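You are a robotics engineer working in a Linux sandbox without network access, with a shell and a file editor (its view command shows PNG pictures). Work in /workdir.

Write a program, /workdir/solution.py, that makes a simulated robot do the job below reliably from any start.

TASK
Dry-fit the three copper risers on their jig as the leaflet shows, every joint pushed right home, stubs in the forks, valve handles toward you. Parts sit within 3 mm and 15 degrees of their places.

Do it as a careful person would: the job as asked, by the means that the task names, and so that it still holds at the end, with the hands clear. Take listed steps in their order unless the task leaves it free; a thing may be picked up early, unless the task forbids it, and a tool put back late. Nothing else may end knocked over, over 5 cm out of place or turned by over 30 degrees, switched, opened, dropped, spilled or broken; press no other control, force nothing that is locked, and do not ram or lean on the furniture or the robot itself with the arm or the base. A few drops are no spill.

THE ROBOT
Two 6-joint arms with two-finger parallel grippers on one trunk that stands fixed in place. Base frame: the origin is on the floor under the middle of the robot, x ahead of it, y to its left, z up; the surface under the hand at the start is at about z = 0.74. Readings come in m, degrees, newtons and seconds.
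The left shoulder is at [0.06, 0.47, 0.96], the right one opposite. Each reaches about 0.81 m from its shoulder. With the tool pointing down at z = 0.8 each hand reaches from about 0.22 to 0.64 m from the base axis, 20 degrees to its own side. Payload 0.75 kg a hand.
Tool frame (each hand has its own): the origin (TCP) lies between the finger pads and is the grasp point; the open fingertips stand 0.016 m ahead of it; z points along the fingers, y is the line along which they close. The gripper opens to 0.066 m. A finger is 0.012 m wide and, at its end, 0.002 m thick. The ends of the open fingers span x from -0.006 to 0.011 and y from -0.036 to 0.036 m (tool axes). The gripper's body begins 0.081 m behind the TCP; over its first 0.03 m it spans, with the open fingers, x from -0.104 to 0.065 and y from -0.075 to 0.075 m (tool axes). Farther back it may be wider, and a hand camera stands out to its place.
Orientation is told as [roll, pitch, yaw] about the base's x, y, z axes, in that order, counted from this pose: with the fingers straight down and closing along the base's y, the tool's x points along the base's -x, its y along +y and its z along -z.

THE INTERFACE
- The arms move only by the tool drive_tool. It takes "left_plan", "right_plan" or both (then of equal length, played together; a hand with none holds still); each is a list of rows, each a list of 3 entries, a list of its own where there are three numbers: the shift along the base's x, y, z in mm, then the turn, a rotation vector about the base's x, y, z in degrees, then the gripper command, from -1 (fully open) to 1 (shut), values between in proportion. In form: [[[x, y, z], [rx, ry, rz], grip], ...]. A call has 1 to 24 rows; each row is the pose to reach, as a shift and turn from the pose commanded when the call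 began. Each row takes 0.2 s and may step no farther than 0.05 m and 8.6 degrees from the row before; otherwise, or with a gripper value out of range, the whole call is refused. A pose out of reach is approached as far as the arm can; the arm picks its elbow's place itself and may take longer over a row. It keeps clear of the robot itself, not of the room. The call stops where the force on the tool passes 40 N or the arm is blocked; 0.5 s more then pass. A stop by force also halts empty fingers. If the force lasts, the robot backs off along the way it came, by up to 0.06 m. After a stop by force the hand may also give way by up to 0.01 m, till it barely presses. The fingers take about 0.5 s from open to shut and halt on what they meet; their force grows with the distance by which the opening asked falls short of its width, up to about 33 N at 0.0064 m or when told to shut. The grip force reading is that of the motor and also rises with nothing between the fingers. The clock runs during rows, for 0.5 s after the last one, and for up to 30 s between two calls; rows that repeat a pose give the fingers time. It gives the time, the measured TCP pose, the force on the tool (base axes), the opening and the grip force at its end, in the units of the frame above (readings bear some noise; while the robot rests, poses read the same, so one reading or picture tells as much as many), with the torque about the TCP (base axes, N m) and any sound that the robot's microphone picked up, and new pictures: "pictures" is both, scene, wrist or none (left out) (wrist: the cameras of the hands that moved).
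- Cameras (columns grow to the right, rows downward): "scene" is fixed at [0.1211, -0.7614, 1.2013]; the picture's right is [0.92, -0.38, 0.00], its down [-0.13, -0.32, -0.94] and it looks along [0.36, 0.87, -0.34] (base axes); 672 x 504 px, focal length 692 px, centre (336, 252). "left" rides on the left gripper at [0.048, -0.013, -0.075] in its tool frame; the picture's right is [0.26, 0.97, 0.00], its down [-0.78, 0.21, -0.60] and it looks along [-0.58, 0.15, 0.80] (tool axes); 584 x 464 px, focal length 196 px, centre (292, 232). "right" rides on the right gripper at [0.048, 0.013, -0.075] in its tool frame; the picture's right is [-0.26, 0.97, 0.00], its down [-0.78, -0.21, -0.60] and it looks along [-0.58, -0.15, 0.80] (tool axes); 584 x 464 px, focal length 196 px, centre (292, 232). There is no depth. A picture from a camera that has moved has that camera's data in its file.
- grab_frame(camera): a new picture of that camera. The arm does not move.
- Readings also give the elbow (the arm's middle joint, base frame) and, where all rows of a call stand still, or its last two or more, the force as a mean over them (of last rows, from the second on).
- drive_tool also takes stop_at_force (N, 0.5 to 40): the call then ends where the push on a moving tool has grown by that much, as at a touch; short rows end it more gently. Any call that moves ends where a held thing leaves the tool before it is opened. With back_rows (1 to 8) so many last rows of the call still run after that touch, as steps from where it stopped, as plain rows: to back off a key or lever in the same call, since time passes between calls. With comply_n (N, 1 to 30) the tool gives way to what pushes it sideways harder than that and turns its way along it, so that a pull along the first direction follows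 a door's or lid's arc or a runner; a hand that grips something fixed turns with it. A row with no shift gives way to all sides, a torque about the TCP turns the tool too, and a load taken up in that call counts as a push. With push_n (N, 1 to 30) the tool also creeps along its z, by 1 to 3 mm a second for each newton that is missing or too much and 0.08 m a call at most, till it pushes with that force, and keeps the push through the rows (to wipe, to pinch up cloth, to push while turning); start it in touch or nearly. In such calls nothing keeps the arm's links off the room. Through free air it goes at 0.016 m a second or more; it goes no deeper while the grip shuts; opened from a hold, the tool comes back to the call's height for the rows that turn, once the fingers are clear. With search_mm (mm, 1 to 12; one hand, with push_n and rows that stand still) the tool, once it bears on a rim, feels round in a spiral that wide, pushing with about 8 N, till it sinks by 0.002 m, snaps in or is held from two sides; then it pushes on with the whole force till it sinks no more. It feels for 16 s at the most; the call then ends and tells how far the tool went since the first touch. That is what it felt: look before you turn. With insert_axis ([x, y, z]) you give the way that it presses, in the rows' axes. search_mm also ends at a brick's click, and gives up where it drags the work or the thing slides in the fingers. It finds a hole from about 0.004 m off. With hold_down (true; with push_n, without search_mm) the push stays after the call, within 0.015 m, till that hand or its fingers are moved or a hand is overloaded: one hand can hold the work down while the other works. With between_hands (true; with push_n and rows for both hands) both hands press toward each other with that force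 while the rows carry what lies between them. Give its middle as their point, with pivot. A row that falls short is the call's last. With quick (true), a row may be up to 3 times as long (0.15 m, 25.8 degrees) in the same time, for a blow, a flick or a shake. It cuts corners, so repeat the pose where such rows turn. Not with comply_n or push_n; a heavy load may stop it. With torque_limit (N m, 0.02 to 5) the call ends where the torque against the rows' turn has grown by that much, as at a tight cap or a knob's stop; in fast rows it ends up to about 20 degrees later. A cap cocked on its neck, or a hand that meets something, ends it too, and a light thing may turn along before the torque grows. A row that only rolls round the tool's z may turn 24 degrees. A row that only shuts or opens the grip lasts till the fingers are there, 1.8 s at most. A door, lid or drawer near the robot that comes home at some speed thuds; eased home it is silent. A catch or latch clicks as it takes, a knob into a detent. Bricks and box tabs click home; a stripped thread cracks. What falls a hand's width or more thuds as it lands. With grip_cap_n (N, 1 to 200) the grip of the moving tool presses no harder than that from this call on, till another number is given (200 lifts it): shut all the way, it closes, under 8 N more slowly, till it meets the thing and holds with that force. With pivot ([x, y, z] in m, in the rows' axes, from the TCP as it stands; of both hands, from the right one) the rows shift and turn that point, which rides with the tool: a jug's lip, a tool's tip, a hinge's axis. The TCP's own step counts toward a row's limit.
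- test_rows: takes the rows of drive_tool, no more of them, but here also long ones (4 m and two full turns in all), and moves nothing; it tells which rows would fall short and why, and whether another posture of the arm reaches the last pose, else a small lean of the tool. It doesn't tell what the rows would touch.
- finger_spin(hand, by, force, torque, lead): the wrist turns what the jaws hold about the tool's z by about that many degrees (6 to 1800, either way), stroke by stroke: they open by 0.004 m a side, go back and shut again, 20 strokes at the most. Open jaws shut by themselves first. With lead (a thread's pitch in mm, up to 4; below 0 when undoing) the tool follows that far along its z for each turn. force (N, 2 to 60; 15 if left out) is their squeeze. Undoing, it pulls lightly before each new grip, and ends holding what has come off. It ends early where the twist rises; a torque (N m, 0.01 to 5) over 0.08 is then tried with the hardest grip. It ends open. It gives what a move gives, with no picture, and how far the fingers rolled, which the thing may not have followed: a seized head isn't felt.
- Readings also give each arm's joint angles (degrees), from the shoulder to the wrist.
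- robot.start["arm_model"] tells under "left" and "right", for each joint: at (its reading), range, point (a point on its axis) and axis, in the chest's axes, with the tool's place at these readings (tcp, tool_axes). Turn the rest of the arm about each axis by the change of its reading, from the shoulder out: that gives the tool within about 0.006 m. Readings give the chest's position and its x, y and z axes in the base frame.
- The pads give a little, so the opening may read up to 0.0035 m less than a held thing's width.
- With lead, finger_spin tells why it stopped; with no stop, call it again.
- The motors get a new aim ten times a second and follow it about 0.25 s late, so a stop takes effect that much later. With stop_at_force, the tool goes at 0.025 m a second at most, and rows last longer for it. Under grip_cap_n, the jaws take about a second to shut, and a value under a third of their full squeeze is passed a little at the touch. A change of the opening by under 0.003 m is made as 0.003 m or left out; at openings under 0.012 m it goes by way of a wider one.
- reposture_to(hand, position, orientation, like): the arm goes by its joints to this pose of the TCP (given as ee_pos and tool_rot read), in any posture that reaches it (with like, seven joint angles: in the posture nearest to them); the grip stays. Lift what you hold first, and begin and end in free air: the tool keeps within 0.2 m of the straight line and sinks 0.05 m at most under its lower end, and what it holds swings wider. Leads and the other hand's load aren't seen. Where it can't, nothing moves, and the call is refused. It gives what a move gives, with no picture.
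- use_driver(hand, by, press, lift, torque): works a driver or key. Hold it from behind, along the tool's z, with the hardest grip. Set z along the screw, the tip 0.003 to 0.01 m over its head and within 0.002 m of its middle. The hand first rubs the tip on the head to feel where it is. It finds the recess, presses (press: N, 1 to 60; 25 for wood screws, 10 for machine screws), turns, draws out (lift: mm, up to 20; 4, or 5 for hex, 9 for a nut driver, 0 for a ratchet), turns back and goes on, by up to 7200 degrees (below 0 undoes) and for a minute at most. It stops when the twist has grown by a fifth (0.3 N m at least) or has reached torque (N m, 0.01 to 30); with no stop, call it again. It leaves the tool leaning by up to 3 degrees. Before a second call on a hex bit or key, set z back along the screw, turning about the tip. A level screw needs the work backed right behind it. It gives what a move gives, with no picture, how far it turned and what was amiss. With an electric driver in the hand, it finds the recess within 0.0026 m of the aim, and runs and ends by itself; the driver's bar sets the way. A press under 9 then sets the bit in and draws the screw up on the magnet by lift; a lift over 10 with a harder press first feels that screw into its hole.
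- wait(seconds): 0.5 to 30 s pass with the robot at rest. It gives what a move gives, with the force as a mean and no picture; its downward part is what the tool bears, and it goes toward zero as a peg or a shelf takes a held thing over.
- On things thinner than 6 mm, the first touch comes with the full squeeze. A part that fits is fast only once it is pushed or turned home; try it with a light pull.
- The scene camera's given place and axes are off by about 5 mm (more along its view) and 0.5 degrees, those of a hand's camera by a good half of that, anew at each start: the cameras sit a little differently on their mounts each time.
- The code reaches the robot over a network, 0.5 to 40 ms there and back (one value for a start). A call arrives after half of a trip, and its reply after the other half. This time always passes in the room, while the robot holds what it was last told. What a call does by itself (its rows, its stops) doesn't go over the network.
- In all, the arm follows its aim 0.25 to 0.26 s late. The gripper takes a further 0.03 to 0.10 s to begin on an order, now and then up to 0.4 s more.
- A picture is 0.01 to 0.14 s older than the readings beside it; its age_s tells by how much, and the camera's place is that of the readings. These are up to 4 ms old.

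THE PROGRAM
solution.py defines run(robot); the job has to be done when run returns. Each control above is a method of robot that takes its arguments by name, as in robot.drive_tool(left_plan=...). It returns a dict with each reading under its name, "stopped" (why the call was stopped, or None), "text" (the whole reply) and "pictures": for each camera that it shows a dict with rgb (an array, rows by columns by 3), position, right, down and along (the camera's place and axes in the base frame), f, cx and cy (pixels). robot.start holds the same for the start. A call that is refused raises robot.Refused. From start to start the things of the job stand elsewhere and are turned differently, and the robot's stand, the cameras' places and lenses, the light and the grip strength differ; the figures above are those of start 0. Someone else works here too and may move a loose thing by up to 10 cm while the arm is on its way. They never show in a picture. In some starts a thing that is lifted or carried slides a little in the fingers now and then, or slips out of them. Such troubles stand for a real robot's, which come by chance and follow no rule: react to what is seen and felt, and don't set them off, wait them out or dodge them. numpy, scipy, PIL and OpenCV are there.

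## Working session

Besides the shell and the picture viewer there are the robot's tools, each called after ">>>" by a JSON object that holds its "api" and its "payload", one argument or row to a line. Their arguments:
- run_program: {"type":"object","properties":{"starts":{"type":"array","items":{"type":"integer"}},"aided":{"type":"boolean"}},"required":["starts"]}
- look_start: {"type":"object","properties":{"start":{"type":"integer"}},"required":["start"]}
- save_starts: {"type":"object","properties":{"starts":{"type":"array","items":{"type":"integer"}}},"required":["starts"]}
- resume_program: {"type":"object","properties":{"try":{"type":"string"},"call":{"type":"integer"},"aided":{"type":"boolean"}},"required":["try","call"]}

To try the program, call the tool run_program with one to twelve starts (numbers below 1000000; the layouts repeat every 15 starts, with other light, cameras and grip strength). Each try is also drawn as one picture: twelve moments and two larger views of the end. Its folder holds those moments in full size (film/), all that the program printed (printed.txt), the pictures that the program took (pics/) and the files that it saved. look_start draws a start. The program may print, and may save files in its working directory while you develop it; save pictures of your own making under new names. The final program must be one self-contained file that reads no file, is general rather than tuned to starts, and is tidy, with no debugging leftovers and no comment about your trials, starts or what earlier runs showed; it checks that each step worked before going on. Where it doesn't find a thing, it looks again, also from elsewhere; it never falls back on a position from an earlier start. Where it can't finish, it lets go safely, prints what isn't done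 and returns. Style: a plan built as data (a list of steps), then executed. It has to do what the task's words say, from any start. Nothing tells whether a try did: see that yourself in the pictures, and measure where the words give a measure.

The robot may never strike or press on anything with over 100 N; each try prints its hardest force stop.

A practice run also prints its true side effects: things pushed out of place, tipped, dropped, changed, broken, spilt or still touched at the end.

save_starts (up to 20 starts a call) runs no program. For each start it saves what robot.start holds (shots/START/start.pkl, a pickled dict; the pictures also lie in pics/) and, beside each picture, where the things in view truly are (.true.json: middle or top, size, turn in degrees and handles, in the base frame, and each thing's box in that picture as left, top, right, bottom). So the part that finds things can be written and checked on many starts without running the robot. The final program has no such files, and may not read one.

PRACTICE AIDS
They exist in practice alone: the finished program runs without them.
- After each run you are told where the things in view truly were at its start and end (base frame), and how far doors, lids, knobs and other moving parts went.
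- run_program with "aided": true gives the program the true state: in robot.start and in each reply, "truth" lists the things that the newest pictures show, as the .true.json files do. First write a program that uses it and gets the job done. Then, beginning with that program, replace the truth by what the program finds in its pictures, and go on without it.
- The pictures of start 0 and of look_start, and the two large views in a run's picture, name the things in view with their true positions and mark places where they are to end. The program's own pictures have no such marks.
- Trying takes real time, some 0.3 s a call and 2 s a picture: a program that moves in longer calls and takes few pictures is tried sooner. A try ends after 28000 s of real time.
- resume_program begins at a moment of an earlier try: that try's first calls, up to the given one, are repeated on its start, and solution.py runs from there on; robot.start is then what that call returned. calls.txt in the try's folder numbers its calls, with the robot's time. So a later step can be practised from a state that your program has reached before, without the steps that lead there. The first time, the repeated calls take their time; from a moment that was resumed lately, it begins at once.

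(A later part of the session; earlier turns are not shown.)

```bash
cd /workdir; cat src/e_survey.py
```

```text
# ---------------------------------------------------------------- calibrating the arms

def match_features(views):
    """Features seen twice: the numbers of the two views, and the rays in their cameras' axes."""
    sift, found = cv2.SIFT_create(2500, contrastThreshold=0.02, enable_precise_upscale=True), []
    for view in views:
        grey = cv2.cvtColor(view.rgb, cv2.COLOR_RGB2GRAY)
        dark = cv2.morphologyEx((grey < 0.45 * np.median(grey)).astype(np.uint8), cv2.MORPH_OPEN, np.ones((9, 9)))
        keys, marks = sift.detectAndCompute(grey, 1 - cv2.dilate(dark, np.ones((11, 11))))
        rays = np.c_[(np.array([key.pt for key in keys]) - view.centre) / view.focus, np.ones(len(keys))]
        found.append((unit(rays), np.sqrt(marks / marks.sum(1, keepdims=True))))
    pairs, rays = [], []
    for (a, (rays_a, marks_a)), (b, (rays_b, marks_b)) in itertools.combinations(enumerate(found), 2):
        alike, rows = marks_a @ marks_b.T, np.arange(len(marks_a))
        best = alike.argmax(1)
        first, mutual = alike[rows, best], alike.argmax(0)[best] == rows
        alike[rows, best] = 0
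        sure = mutual & (1 - first < 0.5 * (1 - alike.max(1)))
        pairs.append(np.tile((a, b), (sure.sum(), 1)))
        rays.append(np.stack([rays_a[sure], rays_b[best[sure]]], 1))
    return np.vstack(pairs), np.vstack(rays)


def calibrate(arms, views):
    """Find the joints' offsets and the cameras' mounts that make matching rays meet. Gives the points where they do."""
    pairs, rays = match_features(views)
    scale = np.tile([2 * DEG] * 6 + [3 * MM] * 3 + [0.3 * DEG] * 3, 2)

    def cast(state):
        for arm, values in zip(arms, (state * scale).reshape(2, 12)):
            arm.offset, arm.mount = values[:6], values[6:]
        for view in views:
            view.T = view.arm.camera(view.counted + view.arm.offset)
        T = np.array([view.T for view in views])[pairs]
        return T[..., :3, 3], np.einsum("nkij,nkj->nki", T[..., :3, :3], rays)

    def misses(state):
        eyes, ways = cast(state)
        normals = np.cross(unit(eyes[:, 1] - eyes[:, 0])[:, None], ways)
        return (normals[:, 0] * ways[:, 1]).sum(1) / norm(norm(normals))

    state, crowd = np.zeros(24), np.bincount(pairs @ (len(views), 1))[pairs @ (len(views), 1)]
    for blur in np.geomspace(3 * DEG, 0.1 * DEG, 14):
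        miss = misses(state)
        J = np.stack([(misses(state + 1e-3 * e) - miss) / 1e-3 for e in np.eye(24)], 1)
        weighted = J.T / ((blur ** 2 + miss ** 2) ** 2 / blur ** 2 * (1 + crowd / 30))
        state -= np.linalg.solve(weighted @ J + np.eye(24), weighted @ miss + state)
    sound = np.abs(misses(state)) < 0.15 * DEG
    if sound.sum() < 500:
        raise Trouble("too few features match between the pictures")
    eyes, ways = (a[sound] for a in cast(state))
    normal = np.cross(ways[:, 0], ways[:, 1])
    depth = (np.cross(eyes[:, 1] - eyes[:, 0], ways[:, 1]) * normal).sum(1) / (normal * normal).sum(1)
    return (eyes[:, 0] + depth[:, None] * ways[:, 0])[(norm(normal) > 0.2) & (depth > 0.05)]


# ---------------------------------------------------------------- finding the furniture

def find_jig(views):
    """The jig's frame: first by its red, blue and green labels, then by its outline."""
    chart, size = shift((0.3, -0.4, BENCH_HEIGHT + BOARD * MM)), (200, 320)
    x, y, yaw = grid(np.arange(size[0]), np.arange(size[1]), np.arange(-20, 21, 4) * DEG)
    seen, score = sum(view.from_above(view.unscreened, chart, size) for view in views), 1
    for riser, tone, sign, least in (("hot", 1, 1, 0.8), ("cold", 2, -1, 0.25), ("return", 1, -1, 0.5)):
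        share = sum(view.from_above((sign * view.tones[..., tone] > least) * view.unscreened, chart, size) for view in views)
        share = cv2.blur(share / (seen + 2), (19, 5)) - cv2.blur(share / (seen + 2), (31, 17))
        label = np.c_[y, x] + (turn(2, yaw) @ (-68, RISERS[riser], 0))[:, 1::-1] * MM / CELL
        score = score * sample(share, label).clip(0)
    best = score.argmax()
    whole = Shape(*JIG.solids, *[solid for y in RISERS.values() for solid in flange(y)])
    jig = Thing("jig", whole, chart @ frame(turn(2, yaw[best]), (x[best] * CELL, y[best] * CELL, 0)))
    for doubt in (4, 2):
        share = fit(views, [jig], {jig: spread(np.eye(3), doubt, doubt / 8 * np.array([1, 1, 3]))}, shaky=(0.3, 0.08))[jig][0]
    if share < 0.4:
        raise Trouble("the jig is not to be seen")
    return jig.T


def wedge(foot, ys):
    """The room taken by a leaflet that leans back from a line on the bench."""
    return Hull([(foot + x, y, z) for x, z in ((0, -BOARD), (300, -BOARD), (300, 270), (166, 270)) for y in ys], False)


NEIGHBOURS += [Shape(wedge(102, (314, 800))), Shape(wedge(73, (-800, -280)))]
LEAFLET = Shape(wedge(-2, (-228, 228)))


def find_leaflet(points, jig):
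    """The frame of the leaflet's foot, from the printed features behind the jig."""
    points = apply(inv(jig), points)
    points = points[(points[:, 0] > 0.04) & (np.abs(points[:, 1]) < 0.28) & (np.abs(points[:, 2] - 0.12) < 0.12)]
    yaw, foot = grid(np.arange(-25, 25, 0.5) * DEG, np.arange(0.02, 0.3, 2 * MM))
    ahead = np.c_[np.cos(yaw), np.sin(yaw)] @ points[:, :2].T - (points[:, 2] + BOARD * MM) * np.tan(30 * DEG)
    near = np.abs(ahead - foot[:, None]) < 4 * MM
    best = near.sum(1).argmax()
    middle = np.percentile(points[near[best]] @ turn(2, yaw[best])[:, 1], (2, 98)).mean()
    return jig @ frame(turn(2, yaw[best])) @ shift((foot[best], middle, 0))


# ---------------------------------------------------------------- finding the parts

SIZE, LAYER, LAYERS = (204, 284), 6 * MM, 17


class Chart:
    """How solid the space over the bench is: what shows as mat or wood from most sides is empty."""

    def __init__(self, views, jig):
        self.views, self.holes, self.T = views, jig @ RACK_HOLES, jig @ shift(np.array([-308, -320, -BOARD]) * MM)
        woods = [Thing("", Shape(shape.solids[0]), jig) for shape in (CRADLE, JIG, RACK)]
        tops = [wood.shape.solids[0].corners[:, 2].max() + BOARD * MM for wood in woods]
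        empty, seen = np.zeros((2, LAYERS, *SIZE), np.float32)
        for view in views:
            masks, redness = [view.covered([wood]) for wood in woods], view.tones[..., 1] * view.unscreened
            mat = view.like_most(redness < -0.15, 0.12, 0.27)
            wood = view.like_most((redness > 0.15) & np.any(masks, 0), 0.06, 0.15)
            grounds = list(itertools.accumulate([mat] + [wood * mask for mask in masks], np.maximum))
            for k, z in enumerate((np.arange(LAYERS) + 0.6) * LAYER):
                empty[k] += view.from_above(grounds[np.searchsorted(tops, z)], self.T @ shift(z * Z), SIZE)
                seen[k] += view.from_above(view.unscreened, self.T @ shift(z * Z), SIZE)
        self.solid = np.pad((np.exp(-5 * empty / (seen + 1)) - 0.4) * (seen > 1.5), ((0, 5), (0, 0), (0, 0)))

    def cells(self, thing, margin):
        """The cells within a margin of a thing."""
        corners = apply(inv(self.T) @ thing.T, np.vstack([s.corners for s in thing.shape.solids])) / (CELL, CELL, LAYER)
        x, y, k = grid(*[np.arange(max(int(low) - 2, 0), min(int(high) + 3, size))
                         for low, high, size in zip(corners.min(0), corners.max(0), (*SIZE, LAYERS))])
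        inside = thing.shape.distance(apply(inv(thing.T) @ self.T, np.c_[x, y, k + 0.6] * (CELL, CELL, LAYER))) < margin
        return k[inside], x[inside], y[inside]

    def lacks(self, part):
        values = self.solid[self.cells(part, -1.5 * MM)]
        return len(values) > 0 and values.mean() < -0.25

    def explain(self, things):
        """Leave out what is known, and list the spots where something else stands on a floor."""
        taken = np.zeros(self.solid.shape, bool)
        for thing in things:
            taken[self.cells(thing, 1.5 * MM)] = True
        self.unknown, floor = self.solid * ~taken, np.minimum(taken.argmin(0), 6)
        spots = np.take_along_axis(self.unknown, floor[None] + 1, 0)[0] > 0
        self.spots = np.c_[np.argwhere(spots), floor[spots]]

    def guesses(self, kind, rest, highest, count, tried):
        """The poses in which a resting part stands out best from its surroundings, with that contrast."""
        cells = np.stack(grid(np.arange(-24, 25), np.arange(-24, 25), np.arange(15)), 1)
        points = (cells + 0.6 * Z) * (CELL, CELL, LAYER)
        depth = kind.distance(apply(inv(rest), points))
        anchor = shift(-points[(depth < 0) & (cells[:, 2] == 1)].mean(0) * (1, 1, 0))
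        core, shell = (RNG.permutation(points[mask])[:150] for mask in (depth < -MM, np.abs(depth - 5 * MM) < 2 * MM))
        weights = np.float32(np.r_[np.full(len(core), 1 / len(core)), np.full(len(shell), -1 / len(shell))])
        turns = frame(turn(2, np.arange(0, 1 if kind.spins_freely(rest) else 360, 8) * DEG)) @ anchor
        spots, strides = self.spots[self.spots[:, 2] <= highest], np.array([SIZE[1], 1, SIZE[0] * SIZE[1]])
        steps = [np.rint(apply(T, np.vstack([core, shell])) / (CELL, CELL, LAYER) - 0.6 * Z).astype(int) for T in turns]
        scores = np.array([self.unknown.take((spots @ strides)[:, None] + step @ strides, mode="wrap") @ weights for step in steps])
        poses, scores = self.T @ shift(spots * (CELL, CELL, LAYER)) @ turns[scores.argmax(0)] @ rest, scores.max(0)
        middles = placed(poses, kind.middle)
        for middle in tried:
            scores[norm(middles - middle) < 6 * MM] = 0
        while count and scores.max(initial=0) > 0.05:
            best, count = scores.argmax(), count - 1
            tried.append(middles[best])
            yield poses[best], scores[best]
            scores[norm(middles - middles[best]) < (15 if kind.round else 8) * MM] = 0

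    def outlined(self, part, things):
        """Fit a resting part in the views that show it best. Gives the share of its outline that was found."""
        points = apply(part.T, part.shape.skin[::len(part.shape.skin) // 12])
        views = sorted(self.views, key=lambda view: -np.mean(
            view.frames(points) & ~hidden(points, view.eye, view.screens[:2] + things)) ** 2 / norm(view.eye - part.middle))
        doubt = spread(np.eye(3), (2.5, 2.5, 1), (0.5, 0.5, 0.1 if part.shape.spins_freely(part.T) else 6), part.middle - part.T[:3, 3])
        return fit(views[:6], things + [part], {part: doubt}, shaky=(0.4, 0.1), reach=8)[part][0]

    def handle_colour(self, valve):
        points = apply(valve.T, valve.shape.solids[-1].surface(4 * MM))
        tones = np.vstack([sample(view.tones, view.pixels(points))[view.frames(points)] for view in self.views])
        return "red" if (tones[:, 1] > 0.9).sum() > (tones[:, 2] < -0.35).sum() else "blue"


def find_parts(chart, wanted, known, anyhow):
    """Look for parts by name: in their usual rests on the bench or in their holders, or else in any rest, on the jig too."""
    guesses, found, tried = [], {}, {}
    screens = [thing for thing in known if thing.shape in (JIG, RACK, FLANGE, *KINDS.values())]
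    for effort in (3, 4, 6, 9):
        sure = [part for part, share in found.items() if share > 0.54]
        chart.explain(known + sure)
        for name in sorted(set(wanted)):
            kind, count = KINDS[name], wanted.count(name) - sum(part.name == name for part in sure)
            poses = [(hole, 0.7) for hole in chart.holes if name == "medium tube" and effort < 5]
            for i, rest in enumerate(kind.rests if anyhow else kind.rests[:name != "medium tube"]):
                if count:
                    poses += chart.guesses(kind, rest, 4 if anyhow else 1, count + effort, tried.setdefault((name, i), []))
            for pose, contrast in poses:
                part = Thing(name, kind, pose)
                share = chart.outlined(part, screens + [other for other in found if not overlap(part, [other], 3 * MM)])
                solid = [thing for thing in known if thing.shape is not RACK or name != "medium tube"]
                if share > 0.42 + 0.08 * anyhow and not overlap(part, solid, 4 * MM):
                    if "valve" not in name or chart.handle_colour(part) in name:
                        guesses.append((share + 0.3 * contrast, part, share))
        found = {}
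        for _, part, share in sorted(guesses, key=lambda guess: -guess[0]):
            if sum(other.name == part.name for other in found) < wanted.count(part.name) and not overlap(part, found, 3 * MM):
                found[part] = share
    return list(found)
```

```bash
cd /workdir; cat src/f_plan.py src/g_job.py
```

```text
# ---------------------------------------------------------------- planning

BERTH = 14 * MM
GAPE = 14 * MM
BACK_OFF = 40 * MM
CLEARING, DETOUR = 9, 4


def route(arm, goal, things):
    """Postures that lead to the goal clear of the things: the shortest sound path through a random road map."""
    ends = np.array([arm.q, goal])
    tips, opening = arm.pose(ends)[:, :3, 3], max(arm.width, 0)
    leeway = clearance(arm.movers(ends, opening), things, BERTH) - 1.5 * MM

    def sound(q):
        need = (leeway + 0.15 * norm(arm.pose(q)[:, None, :3, 3] - tips)).min(1).clip(max=BERTH - 2 * MM)
        return clearance(arm.movers(q, opening), things, BERTH) >= need

    def between(a, b):
        travel = norm(np.diff(arm.pose(np.linspace(a, b, 6))[:, :3, 3], axis=0)).sum() + 0.12 * np.abs(b - a)[3:].max()
        return np.linspace(a, b, int(travel / (9 * MM)) + 2)

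    if sound(between(*ends)).all():
        return between(*ends)[1:]
    share = np.clip(RNG.uniform(-0.4, 1.4, (240, 1)), 0, 1)
    share = np.clip(share + RNG.normal(size=(240, 6)) * share * (1 - share), 0, 1)
    T = arm.pose(ends[0] + share * (ends[1] - ends[0]))
    up, back, inward = RNG.uniform(0, 1, (3, 240, 1)) ** 2 * np.array([0.22, 0.12, 0.16])[:, None, None]
    nodes = arm.solve(shift(up * Z - back * T[:, :3, 2] + inward * unit(arm.shoulder - T[:, :3, 3]) * (1, 1, 0)) @ T)
    nodes = np.vstack([nodes[np.isfinite(strain(nodes))], PARK])
    nodes = np.vstack([ends, nodes[sound(nodes)]])
    lengths = norm((nodes[:, None] - nodes) * (0.5, 0.5, 0.35, 0.15, 0.2, 0.1)) + 0.02
    lengths[0, 1] = lengths[1, 0] = 0
    checked = set()
    for _ in range(150):
        previous, path = dijkstra(lengths, indices=1, return_predecessors=True)[1], [0]
        if previous[0] < 0:
            break
        while path[-1] != 1:
            path.append(previous[path[-1]])
        for edge in set(zip(path, path[1:])) - checked:
            if sound(between(*nodes[list(edge)])).all():
                checked.add(edge)
            else:
                lengths[edge] = lengths[edge[::-1]] = 0
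                lengths[list(edge)] *= 1.02
        if checked.issuperset(zip(path, path[1:])):
            return np.vstack([between(nodes[a], nodes[b])[1:] for a, b in zip(path, path[1:])])
    return None


class Station:
    """Where a part is taken or left: the poses it may have there, and the shifts by which it comes and goes.

    A pose may cost something, and may have a skew: the jaws then shut askew and swing the part round the hold.
    `fixed` things must not be touched; `movable` ones can be cleared away first, at a price.
    """

    def __init__(self, kind, poses, way, bench, fixed, movable, costs=0.0, skews=0.0):
        self.kind, self.poses, self.way, self.bench, self.fixed, self.movable = kind, poses, way, bench, fixed, movable
        self.costs, self.skews, self.tables = costs + np.zeros(len(poses)), skews + np.zeros(len(poses)), {}

    def tools(self, grasps, poses):
        """Tool frames and the jaws' openings, for pairs of grasp and pose numbers."""
        grasps, skews, poses = self.kind.grasps[grasps], self.skews[poses], self.poses[poses]
        T = poses @ grasps.tool
        if skews.any():
            holds = placed(poses, grasps.middle)
            T = frame(turn(2, skews), holds) @ shift(-holds) @ T
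        return T, grasps.width + GAPE + 40 * MM * np.abs(skews)

    def stops(self, grasps, poses):
        """The same on the whole way in and out."""
        T, openings = self.tools(grasps, poses)
        return (np.vstack([T @ shift(-back * BACK_OFF * Z) for back in (0, 0.4, 1)] + [shift(offset) @ T for offset in self.way]),
                np.concatenate([openings] * 3 + [self.kind.grasps.width[grasps]] * len(self.way)))

    @cached_property
    def pairs(self):
        """The pairs of grasp and pose that keep the hand off the bench, their tool frames and their costs."""
        upward = self.kind.grasps.tool[:, :3, 2] @ self.poses[:, 2, :3].T
        grasps, poses = np.nonzero(upward < 0.35)
        T, openings = self.tools(grasps, poses)
        height = lowest(inv(self.bench) @ T, openings)
        keep = height > 1 * MM
        return grasps[keep], poses[keep], T[keep], (self.costs[poses] + np.clip(1 - height / (5 * MM), 0, 1) ** 2)[keep]

    def table(self, arm):
        """Cost of each grasp at each pose, by reach alone at first, and which have been checked for room."""
        if arm not in self.tables:
            grasps, poses, T, costs = self.pairs
            near = norm(T[:, :3, 3] - HAND * T[:, :3, 2] - arm.shoulder) < UPPER + FORE
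            cost = np.full((len(self.kind.grasps), len(self.poses)), np.inf)
            cost[grasps[near], poses[near]] = costs[near] + strain(arm.solve(T[near]))
            self.tables[arm] = cost, np.zeros(cost.shape, bool)
        return self.tables[arm]

    def check(self, arm, grasps):
        """Add the cost of the way and of tight room to the best poses of some grasps."""
        cost, checked = self.table(arm)
        grasps, poses = np.repeat(grasps, min(3, len(self.poses))), np.argsort(cost[grasps], 1)[:, :3].ravel()
        fresh = ~checked[grasps, poses] & np.isfinite(cost[grasps, poses])
        grasps, poses = grasps[fresh], poses[fresh]
        if fresh.any():
            T, openings = self.stops(grasps, poses)
            q = arm.solve(T)
            strains, movers = strain(q).reshape(-1, len(grasps)), arm.movers(np.nan_to_num(q), openings, False)
            cost[grasps, poses] += strains.max(0) - strains[0] + 6 * np.clip(np.nan_to_num(
                np.ptp(q.reshape(-1, len(grasps), 6), axis=0).max(1)) - 35 * DEG, 0, None)
            for things, price in ((self.fixed, np.inf), (self.movable, CLEARING)):
                room = clearance(movers, things, 7 * MM).reshape(-1, len(grasps)).min(0)
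                cost[grasps, poses] += np.where(room > 1 * MM, 3 * (1 - room / (7 * MM)) ** 2, price)
            checked[grasps, poses] = True


class Visit:
    """A hand's call at a station: the part's pose, the tool's frame, the jaws' opening, and what is in the way."""

    def __init__(self, station, arm, grasp, pose):
        pair = np.array([grasp]), np.array([pose])
        (self.tool,), (self.opening,) = station.tools(*pair)
        T, openings = station.stops(*pair)
        movers = arm.movers(arm.solve(T), openings, False)
        self.pose, self.way = station.poses[pose], station.way
        self.blockers = [thing for thing in station.movable if clearance(movers, [thing], 2 * MM).min() <= 1 * MM]


Move = namedtuple("Move", "cost arm grasp visits")


def bound(arms, stations, merit):
    return min((merit + sum(station.table(arm)[0].min(1) for station in stations)).min() for arm in arms)


def choose_grasp(arms, stations, merit, limit=np.inf):
    """The cheapest arm and grasp that serve all the stations, if cheaper than the limit."""
    best = None
    for arm in sorted(arms, key=lambda arm: bound([arm], stations, merit)):
        tables = [station.table(arm) for station in stations]
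        while True:
            total = merit + sum(cost.min(1) for cost, _ in tables)
            order = np.argsort(total)[:min(16, (total < limit).sum())]
            if not len(order):
                break
            grasp = order[0]
            poses = [cost[grasp].argmin() for cost, _ in tables]
            unchecked = [station for station, (_, checked), pose in zip(stations, tables, poses) if not checked[grasp, pose]]
            if not unchecked:
                visits = [Visit(station, arm, grasp, pose) for station, pose in zip(stations, poses)]
                limit, best = total[grasp], Move(total[grasp], arm, stations[0].kind.grasps[grasp], visits)
                break
            unchecked[0].check(arm, order)
    return best


def viewpoints(arm, probes, things, screens, taste, distances, count=30000):
    """Postures from which the camera sees the probes well, the best first. `taste` prices the directions toward the eye."""
    spot, lens = probes.mean(0), twisted(arm.lens, arm.mount)
    way, far = unit(RNG.normal(size=(count, 3))), RNG.uniform(*distances, count)
    eyes = spot + way * far[:, None]
    R = leaning(*RNG.uniform((-180, 0, -180), (180, 105, 180), (count, 3)).T * DEG)
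    sight = lens[:3, :3] @ unit(np.c_[RNG.uniform(-0.8, 0.8, count), RNG.uniform(-0.8, 0.2, count), np.ones(count)]).T
    R = swing((R @ sight.T[..., None])[..., 0], -way) @ R
    T = frame(R, eyes - R @ lens[:3, 3])
    q = arm.solve(T)
    cost = strain(q) + taste(way) + (far / distances[0]) ** 2 + 0.15 * norm(np.nan_to_num(q) - arm.q)
    order, found = np.argsort(cost)[:np.isfinite(cost).sum()], []
    for batch in np.array_split(order[:2400], 16):
        if not len(batch) or len(found) > 3 and cost[batch[0]] > min(found)[0]:
            break
        room = clearance(arm.movers(q[batch], arm.width), things, 25 * MM)
        batch, room = batch[room > 10 * MM], room[room > 10 * MM]
        local = placed(inv(T[batch])[:, None], probes)
        unseen = (hidden(probes + 0 * local, eyes[batch, None], screens) | hidden(local, lens[:3, 3], fingers(arm.width), 3 * MM)
                  | (np.abs(project(lens, 1, local)) > (1.3, 1.05)).any(-1))
        found += zip(cost[batch] + 8 * unseen.mean(1) + (1 - room / (25 * MM)) ** 2, batch)
    return [q[i] for _, i in sorted(found)[:4]]


# ---------------------------------------------------------------- the plan

Step = namedtuple("Step", "part riser base")

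PLAN = [
    Step("medium tube", "cold", "flange"), Step("medium tube", "hot", "flange"), Step("medium tube", "return", "flange"),
    Step("tee", "cold", "medium tube"), Step("tee", "hot", "medium tube"), Step("elbow", "return", "medium tube"),
    Step("long tube", "cold", "tee"), Step("long tube", "hot", "tee"), Step("long tube", "return", "elbow"),
    Step("cap", "cold", "long tube"), Step("cap", "hot", "long tube"), Step("cap", "return", "long tube"),
    Step("short tube", "cold", "tee"), Step("short tube", "hot", "tee"),
    Step("blue valve", "cold", "short tube"), Step("red valve", "hot", "short tube"),
    Step("arrester", "cold", "blue valve"), Step("arrester", "hot", "red valve"),
]

# First views of the left hand (x, y, z in cm; azimuth, tilt, roll in degrees); the right hand mirrors them.
SURVEY = [(34, 18, 93, -30, 5, 0), (45, 27, 93, 20, 30, -60), (42, 14, 93, 5, 55, 0), (36, -2, 93, -20, 40, -40),
          (52, 8, 94, -15, 58, -150), (54, 22, 94, 10, 50, -160), (43, 2, 93, -55, 35, 120), (33, 8, 93, -50, 15, 90),
          (50, 8, 93, -85, 60, 0), (44, 0, 96, -75, 80, -20)]
# Stretches of the bench to look over, from the jig (mm), and the room that things not yet seen may take.
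ZONES = [(-230, 290), (-210, 150), (-70, 140), (-40, 270), (70, 220), (60, 50), (40, -170), (-200, -170), (-190, 0)]
UNSEEN = Shape(box((200, 900), (-900, 900), (700, 860), False),
               Hull([(x, y, z) for x, z in ((560, 740), (900, 740), (900, 1100), (770, 1100)) for y in (-900, 900)], False))
CLUTTER = Shape(box((-312, 200), (-400, 400), (-BOARD, 66), False))


def is_level(T):
    return abs(T[2, 2]) < 0.5


def ring(radius, z=0):
    return turn(2, np.arange(6) * np.pi / 3)[:, :, 0] * radius + z * Z


# ---------------------------------------------------------------- knowing the bench

class Surveyor(Body):
    """Keeps the map: the fixtures, the loose parts, and the mounted ones with their places, by riser and name."""

    def __init__(self, robot):
        super().__init__(robot)
        self.fixtures, self.loose, self.mounted, self.places = [Thing("bench", UNSEEN, np.eye(4))], [], {}, {}

    def things(self, *but):
        return [thing for thing in [*self.fixtures, *self.mounted.values(), *self.loose] if thing not in but]

    def go(self, arm, *goals):
        """Move to the first of these postures to which there is a clear way."""
        for q in goals * 3:
            path = route(arm, q, self.things(arm.held) + self.other(arm).things())
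            if path is not None:
                return self.move({arm: path})
        raise Trouble(f"the {arm.name} arm finds no clear way")

    def park(self, *arms):
        for arm in arms:
            if np.abs(arm.q - PARK).max() > 5 * DEG:
                self.go(arm, PARK)

    def look(self, arm):
        return View(self.robot.grab_frame(camera=arm.name)["pictures"][arm.name], arm, self.other(arm))

    def photograph(self):
        self.move({arm: PARK for arm in self.arms})
        views = []
        for arm in self.arms:
            for x, y, z, azimuth, tilt, roll in SURVEY:
                R = leaning(-arm.sign * azimuth * DEG, tilt * DEG, -arm.sign * roll * DEG)
                self.go(arm, arm.solve(frame(R, np.array([x, -arm.sign * y, z]) / 100)))
                views.append(self.look(arm))
            self.park(arm)
        return views

    def furnish(self, jig, points):
        self.jig, self.bench = Thing("jig", JIG, jig), jig @ shift(-BOARD * MM * Z)
        self.fixtures = [Thing("bench", BENCH, jig), self.jig, Thing("plinth", PLINTH, np.eye(4)),
                         Thing("leaflet", LEAFLET, find_leaflet(points, jig))]
        self.fixtures += [Thing("furniture", shape, jig) for shape in (RACK, CRADLE, *NEIGHBOURS)]
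        for riser, y in RISERS.items():
            self.places[riser, "flange"] = jig @ shift(y * MM * Y)
            self.mounted[riser, "flange"] = Thing("flange", FLANGE, self.places[riser, "flange"])
        for part, riser, base in PLAN:
            self.places[riser, part] = self.places[riser, base] @ outlet(base, part)
        self.landmarks = [self.jig, *self.mounted.values()]

    def missing(self):
        have = Counter(thing.name for thing in self.things())
        return list((Counter(step.part for step in PLAN) - have).elements())

    def scout(self, spots, slant):
        """Look down on spots of the bench, each from a direction taken by chance."""
        views, clutter = [], Thing("clutter", CLUTTER, self.jig.T)
        self.fixtures.append(clutter)
        for spot in spots:
            arm, wish = self.left if spot[1] > 0 else self.right, unit(Z + slant * ring(1)[RNG.integers(6)])
            try:
                self.park(self.other(arm))
                self.go(arm, *viewpoints(arm, spot + ring(70 * MM), self.things(), self.things(clutter),
                                         lambda way: 8 * (1 - way @ wish), (0.16, 0.25)))
                views.append(self.look(arm))
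            except Trouble:
                continue
        self.fixtures.remove(clutter)
        return views

    def search(self, views=(), near=None):
        """Find the missing parts: near a spot, if there is one to suspect, then all over the bench."""
        views, zones = list(views), apply(self.bench, np.c_[ZONES, np.full(len(ZONES), 10)] * MM)
        rounds = [(zones, 0.2, near is not None), (zones, 0.7, near is not None), (zones, 0.7, True)]
        if near is not None:
            rounds[1] = rounds[0]
            rounds[0] = (np.r_[near[:2], BENCH_HEIGHT + 10 * MM] + ring(50 * MM)[[0, 2, 3, 5]], 0.5, True)
        for spots, slant, anyhow in rounds:
            views += self.scout(spots, slant)
            chart = Chart(views, self.jig.T)
            self.loose = [part for part in self.loose if not chart.lacks(part)]
            self.loose += find_parts(chart, self.missing(), self.things(), anyhow)
            if not self.missing():
                break
        self.park(*self.arms)

    def survey(self):
        views = self.photograph()
        points = calibrate(self.arms, views)
        self.furnish(find_jig(views), points)
        self.search(views)


# ---------------------------------------------------------------- choosing what to do

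class Planner(Surveyor):
    """Finds grasps, and places on the bench to change them."""

    def station(self, part, poses, way, built, **options):
        fixed = self.fixtures[1:] + [thing for thing in built or self.mounted.values() if thing is not part]
        return Station(part.shape, poses, way, self.bench, fixed, [thing for thing in self.loose if thing is not part], **options)

    def resting(self, part, T, built=None, skews=(0,)):
        """The station of a part that rests at T."""
        kind, spins = part.shape, np.zeros(1)
        poses = T @ kind.likenesses
        if kind.spins_freely(T):
            spins, skews = np.arange(0, 360, 10) * DEG, (0,)
        elif kind.round:
            spins = np.radians([-10, 0, 10, 170, 180, 190])
            poses = poses @ frame(turn(2, np.arctan2(poses[:, 2, 1], poses[:, 2, 0])))
        poses = (poses[:, None] @ frame(turn(2, spins))).reshape(-1, 4, 4)
        poses, skews = np.tile(poses, (len(skews), 1, 1)), np.repeat(skews, len(poses)) * DEG
        return self.station(part, poses, [15 * MM * Z, 45 * MM * Z], built, skews=skews, costs=7 * np.abs(skews))

    def source(self, part, built=None):
        """The station of a loose part. A lying tube may be taken askew where it has room to swing."""
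        skews, others = [0], self.things(part)
        for skew in (-30, -15, 15, 30) if "tube" in part.name else ():
            swung = Thing("", part.shape, frame(turn(2, 0.6 * skew * DEG), part.middle + 2 * MM * Z) @ shift(-part.middle) @ part.T)
            skews += [skew] * (not overlap(swung, others, 2 * MM))
        return self.resting(part, part.T, built, skews)

    def target(self, part, step, built=None):
        """The station at a step's joint. A stub comes down into its fork, and the jaws close level on what lies level."""
        place = self.places[step.riser, step.part]
        poses = place @ frame(turn(2, np.arange(0, 360, 6) * DEG if part.shape.round else np.zeros(1)))
        axis, up = place[:3, 2] * MM, self.bench[:3, 2] * MM
        if not is_level(place):
            return self.station(part, poses, [-axis, 14 * axis, 28 * axis], built)
        way = [-6 * axis, 17 * axis, 18 * axis + 24 * up if step.part == "long tube" else 28 * axis]
        return self.station(part, poses, way, built, costs=(20 if step.part == "long tube" else 3) * poses[:, 2, 1] ** 2)

    def built_before(self, step):
        """The flanges and the parts that are to be in place before a step."""
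        return self.landmarks[1:] + [Thing(name, KINDS[name], self.places[riser, name]) for name, riser, _ in PLAN[:PLAN.index(step)]]

    def free_spots(self, part):
        """Roomy spots in front of the jig: one to the left, one in the middle and one to the right."""
        x, y = grid(np.arange(-270, -140, 10), np.arange(-220, 290, 10))
        spots = apply(self.bench, np.c_[x, y, 0 * x] * MM)
        room = np.min([thing.shape.distance(apply(inv(thing.T), spots + 5 * MM * Z)) for thing in self.things(part)[1:]], 0)
        merit = np.minimum(room, norm(part.shape.half) + 45 * MM) - 0.1 * np.abs(spots[:, 0] - 0.38)
        sides = np.digitize(spots[:, 1], (-0.06, 0.08)) + 9 * (room < norm(part.shape.half) + 8 * MM)
        return [spots[sides == side][merit[sides == side].argmax()] for side in range(3) if side in sides]

    def staging(self, part, step, limit=np.inf):
        """The best move that sets a part down where it can be taken for its step, or failing that, anywhere."""
        kind, built = part.shape, self.built_before(step)
        source, target = self.source(part), self.target(part, step, built)
        rests = kind.rests[:2 if abs(part.T[2, 2]) < 0.9 or part.name == "tee" else 1]
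        stages = [self.resting(part, frame(self.bench[:3, :3] @ turn(2, yaw * DEG), spot) @ rest, built)
                  for spot in self.free_spots(part) for rest in rests
                  for yaw in range(0, 1 if kind.spins_freely(rest) else 180 if "tube" in part.name else 360, 20)]
        onward, best = [(target, kind.joining)] + [(None, 0)] * (limit == np.inf), None
        if not choose_grasp(self.arms, [source], kind.carrying, limit):
            return None
        for goal, merit in onward:
            bounds = [bound(self.arms, [source, stage], kind.carrying) + (goal and bound(self.arms, [stage, goal], merit) or 0)
                      for stage in stages]
            for i in np.argsort(bounds)[:12]:
                if bounds[i] < limit:
                    second = choose_grasp(self.arms, [stages[i], goal], merit, limit) if goal else Move(20, None, None, None)
                    first = second and choose_grasp(self.arms, [source, stages[i]], kind.carrying, limit - second.cost)
                    if first:
                        best = first._replace(cost=first.cost + second.cost)
                        limit = best.cost
            if best:
                return best
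        return None

    def next_move(self, step):
        """The part to take for a step, the move, and whether that move goes to the joint."""
        parts = [part for part in self.loose if part.name == step.part]
        if not parts:
            raise Trouble(f"no {step.part} is to be found")
        target, best, limit = self.target(parts[0], step), None, np.inf
        for part in parts:
            target = self.target(part, step) if self.crowds_jig(part) or self.crowds_jig(parts[0]) else target
            move = choose_grasp(self.arms, [self.source(part), target], part.shape.joining, limit)
            if move:
                best, limit = (part, move, True), move.cost
        ideal = choose_grasp(self.arms, [target], parts[0].shape.joining)
        if not ideal:
            raise Trouble(f"no hand can reach the {step.riser} riser with a {step.part}")
        for part in parts:
            move = limit - DETOUR > ideal.cost + 1.5 and self.staging(part, step, limit - DETOUR)
            if move:
                best, limit = (part, move, False), move.cost + DETOUR
        if not best:
            raise Trouble(f"no hand can take a {step.part}")
        return best

    def crowds_jig(self, part):
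        x, y, _ = apply(inv(self.jig.T), part.middle)
        return x > -0.14 and abs(y) < 0.3

    def last_use(self, part):
        return [step for step in PLAN if step.part == part.name][-1]

    def shut_in(self, part):
        """Whether the risers will make a part much harder to take by the time it is needed."""
        now, later = (choose_grasp(self.arms, [self.source(part, built)], part.shape.carrying)
                      for built in (None, self.built_before(self.last_use(part))))
        return bool(now) and (not later or later.cost > now.cost + 2)


class Job(Planner):
    pass
```

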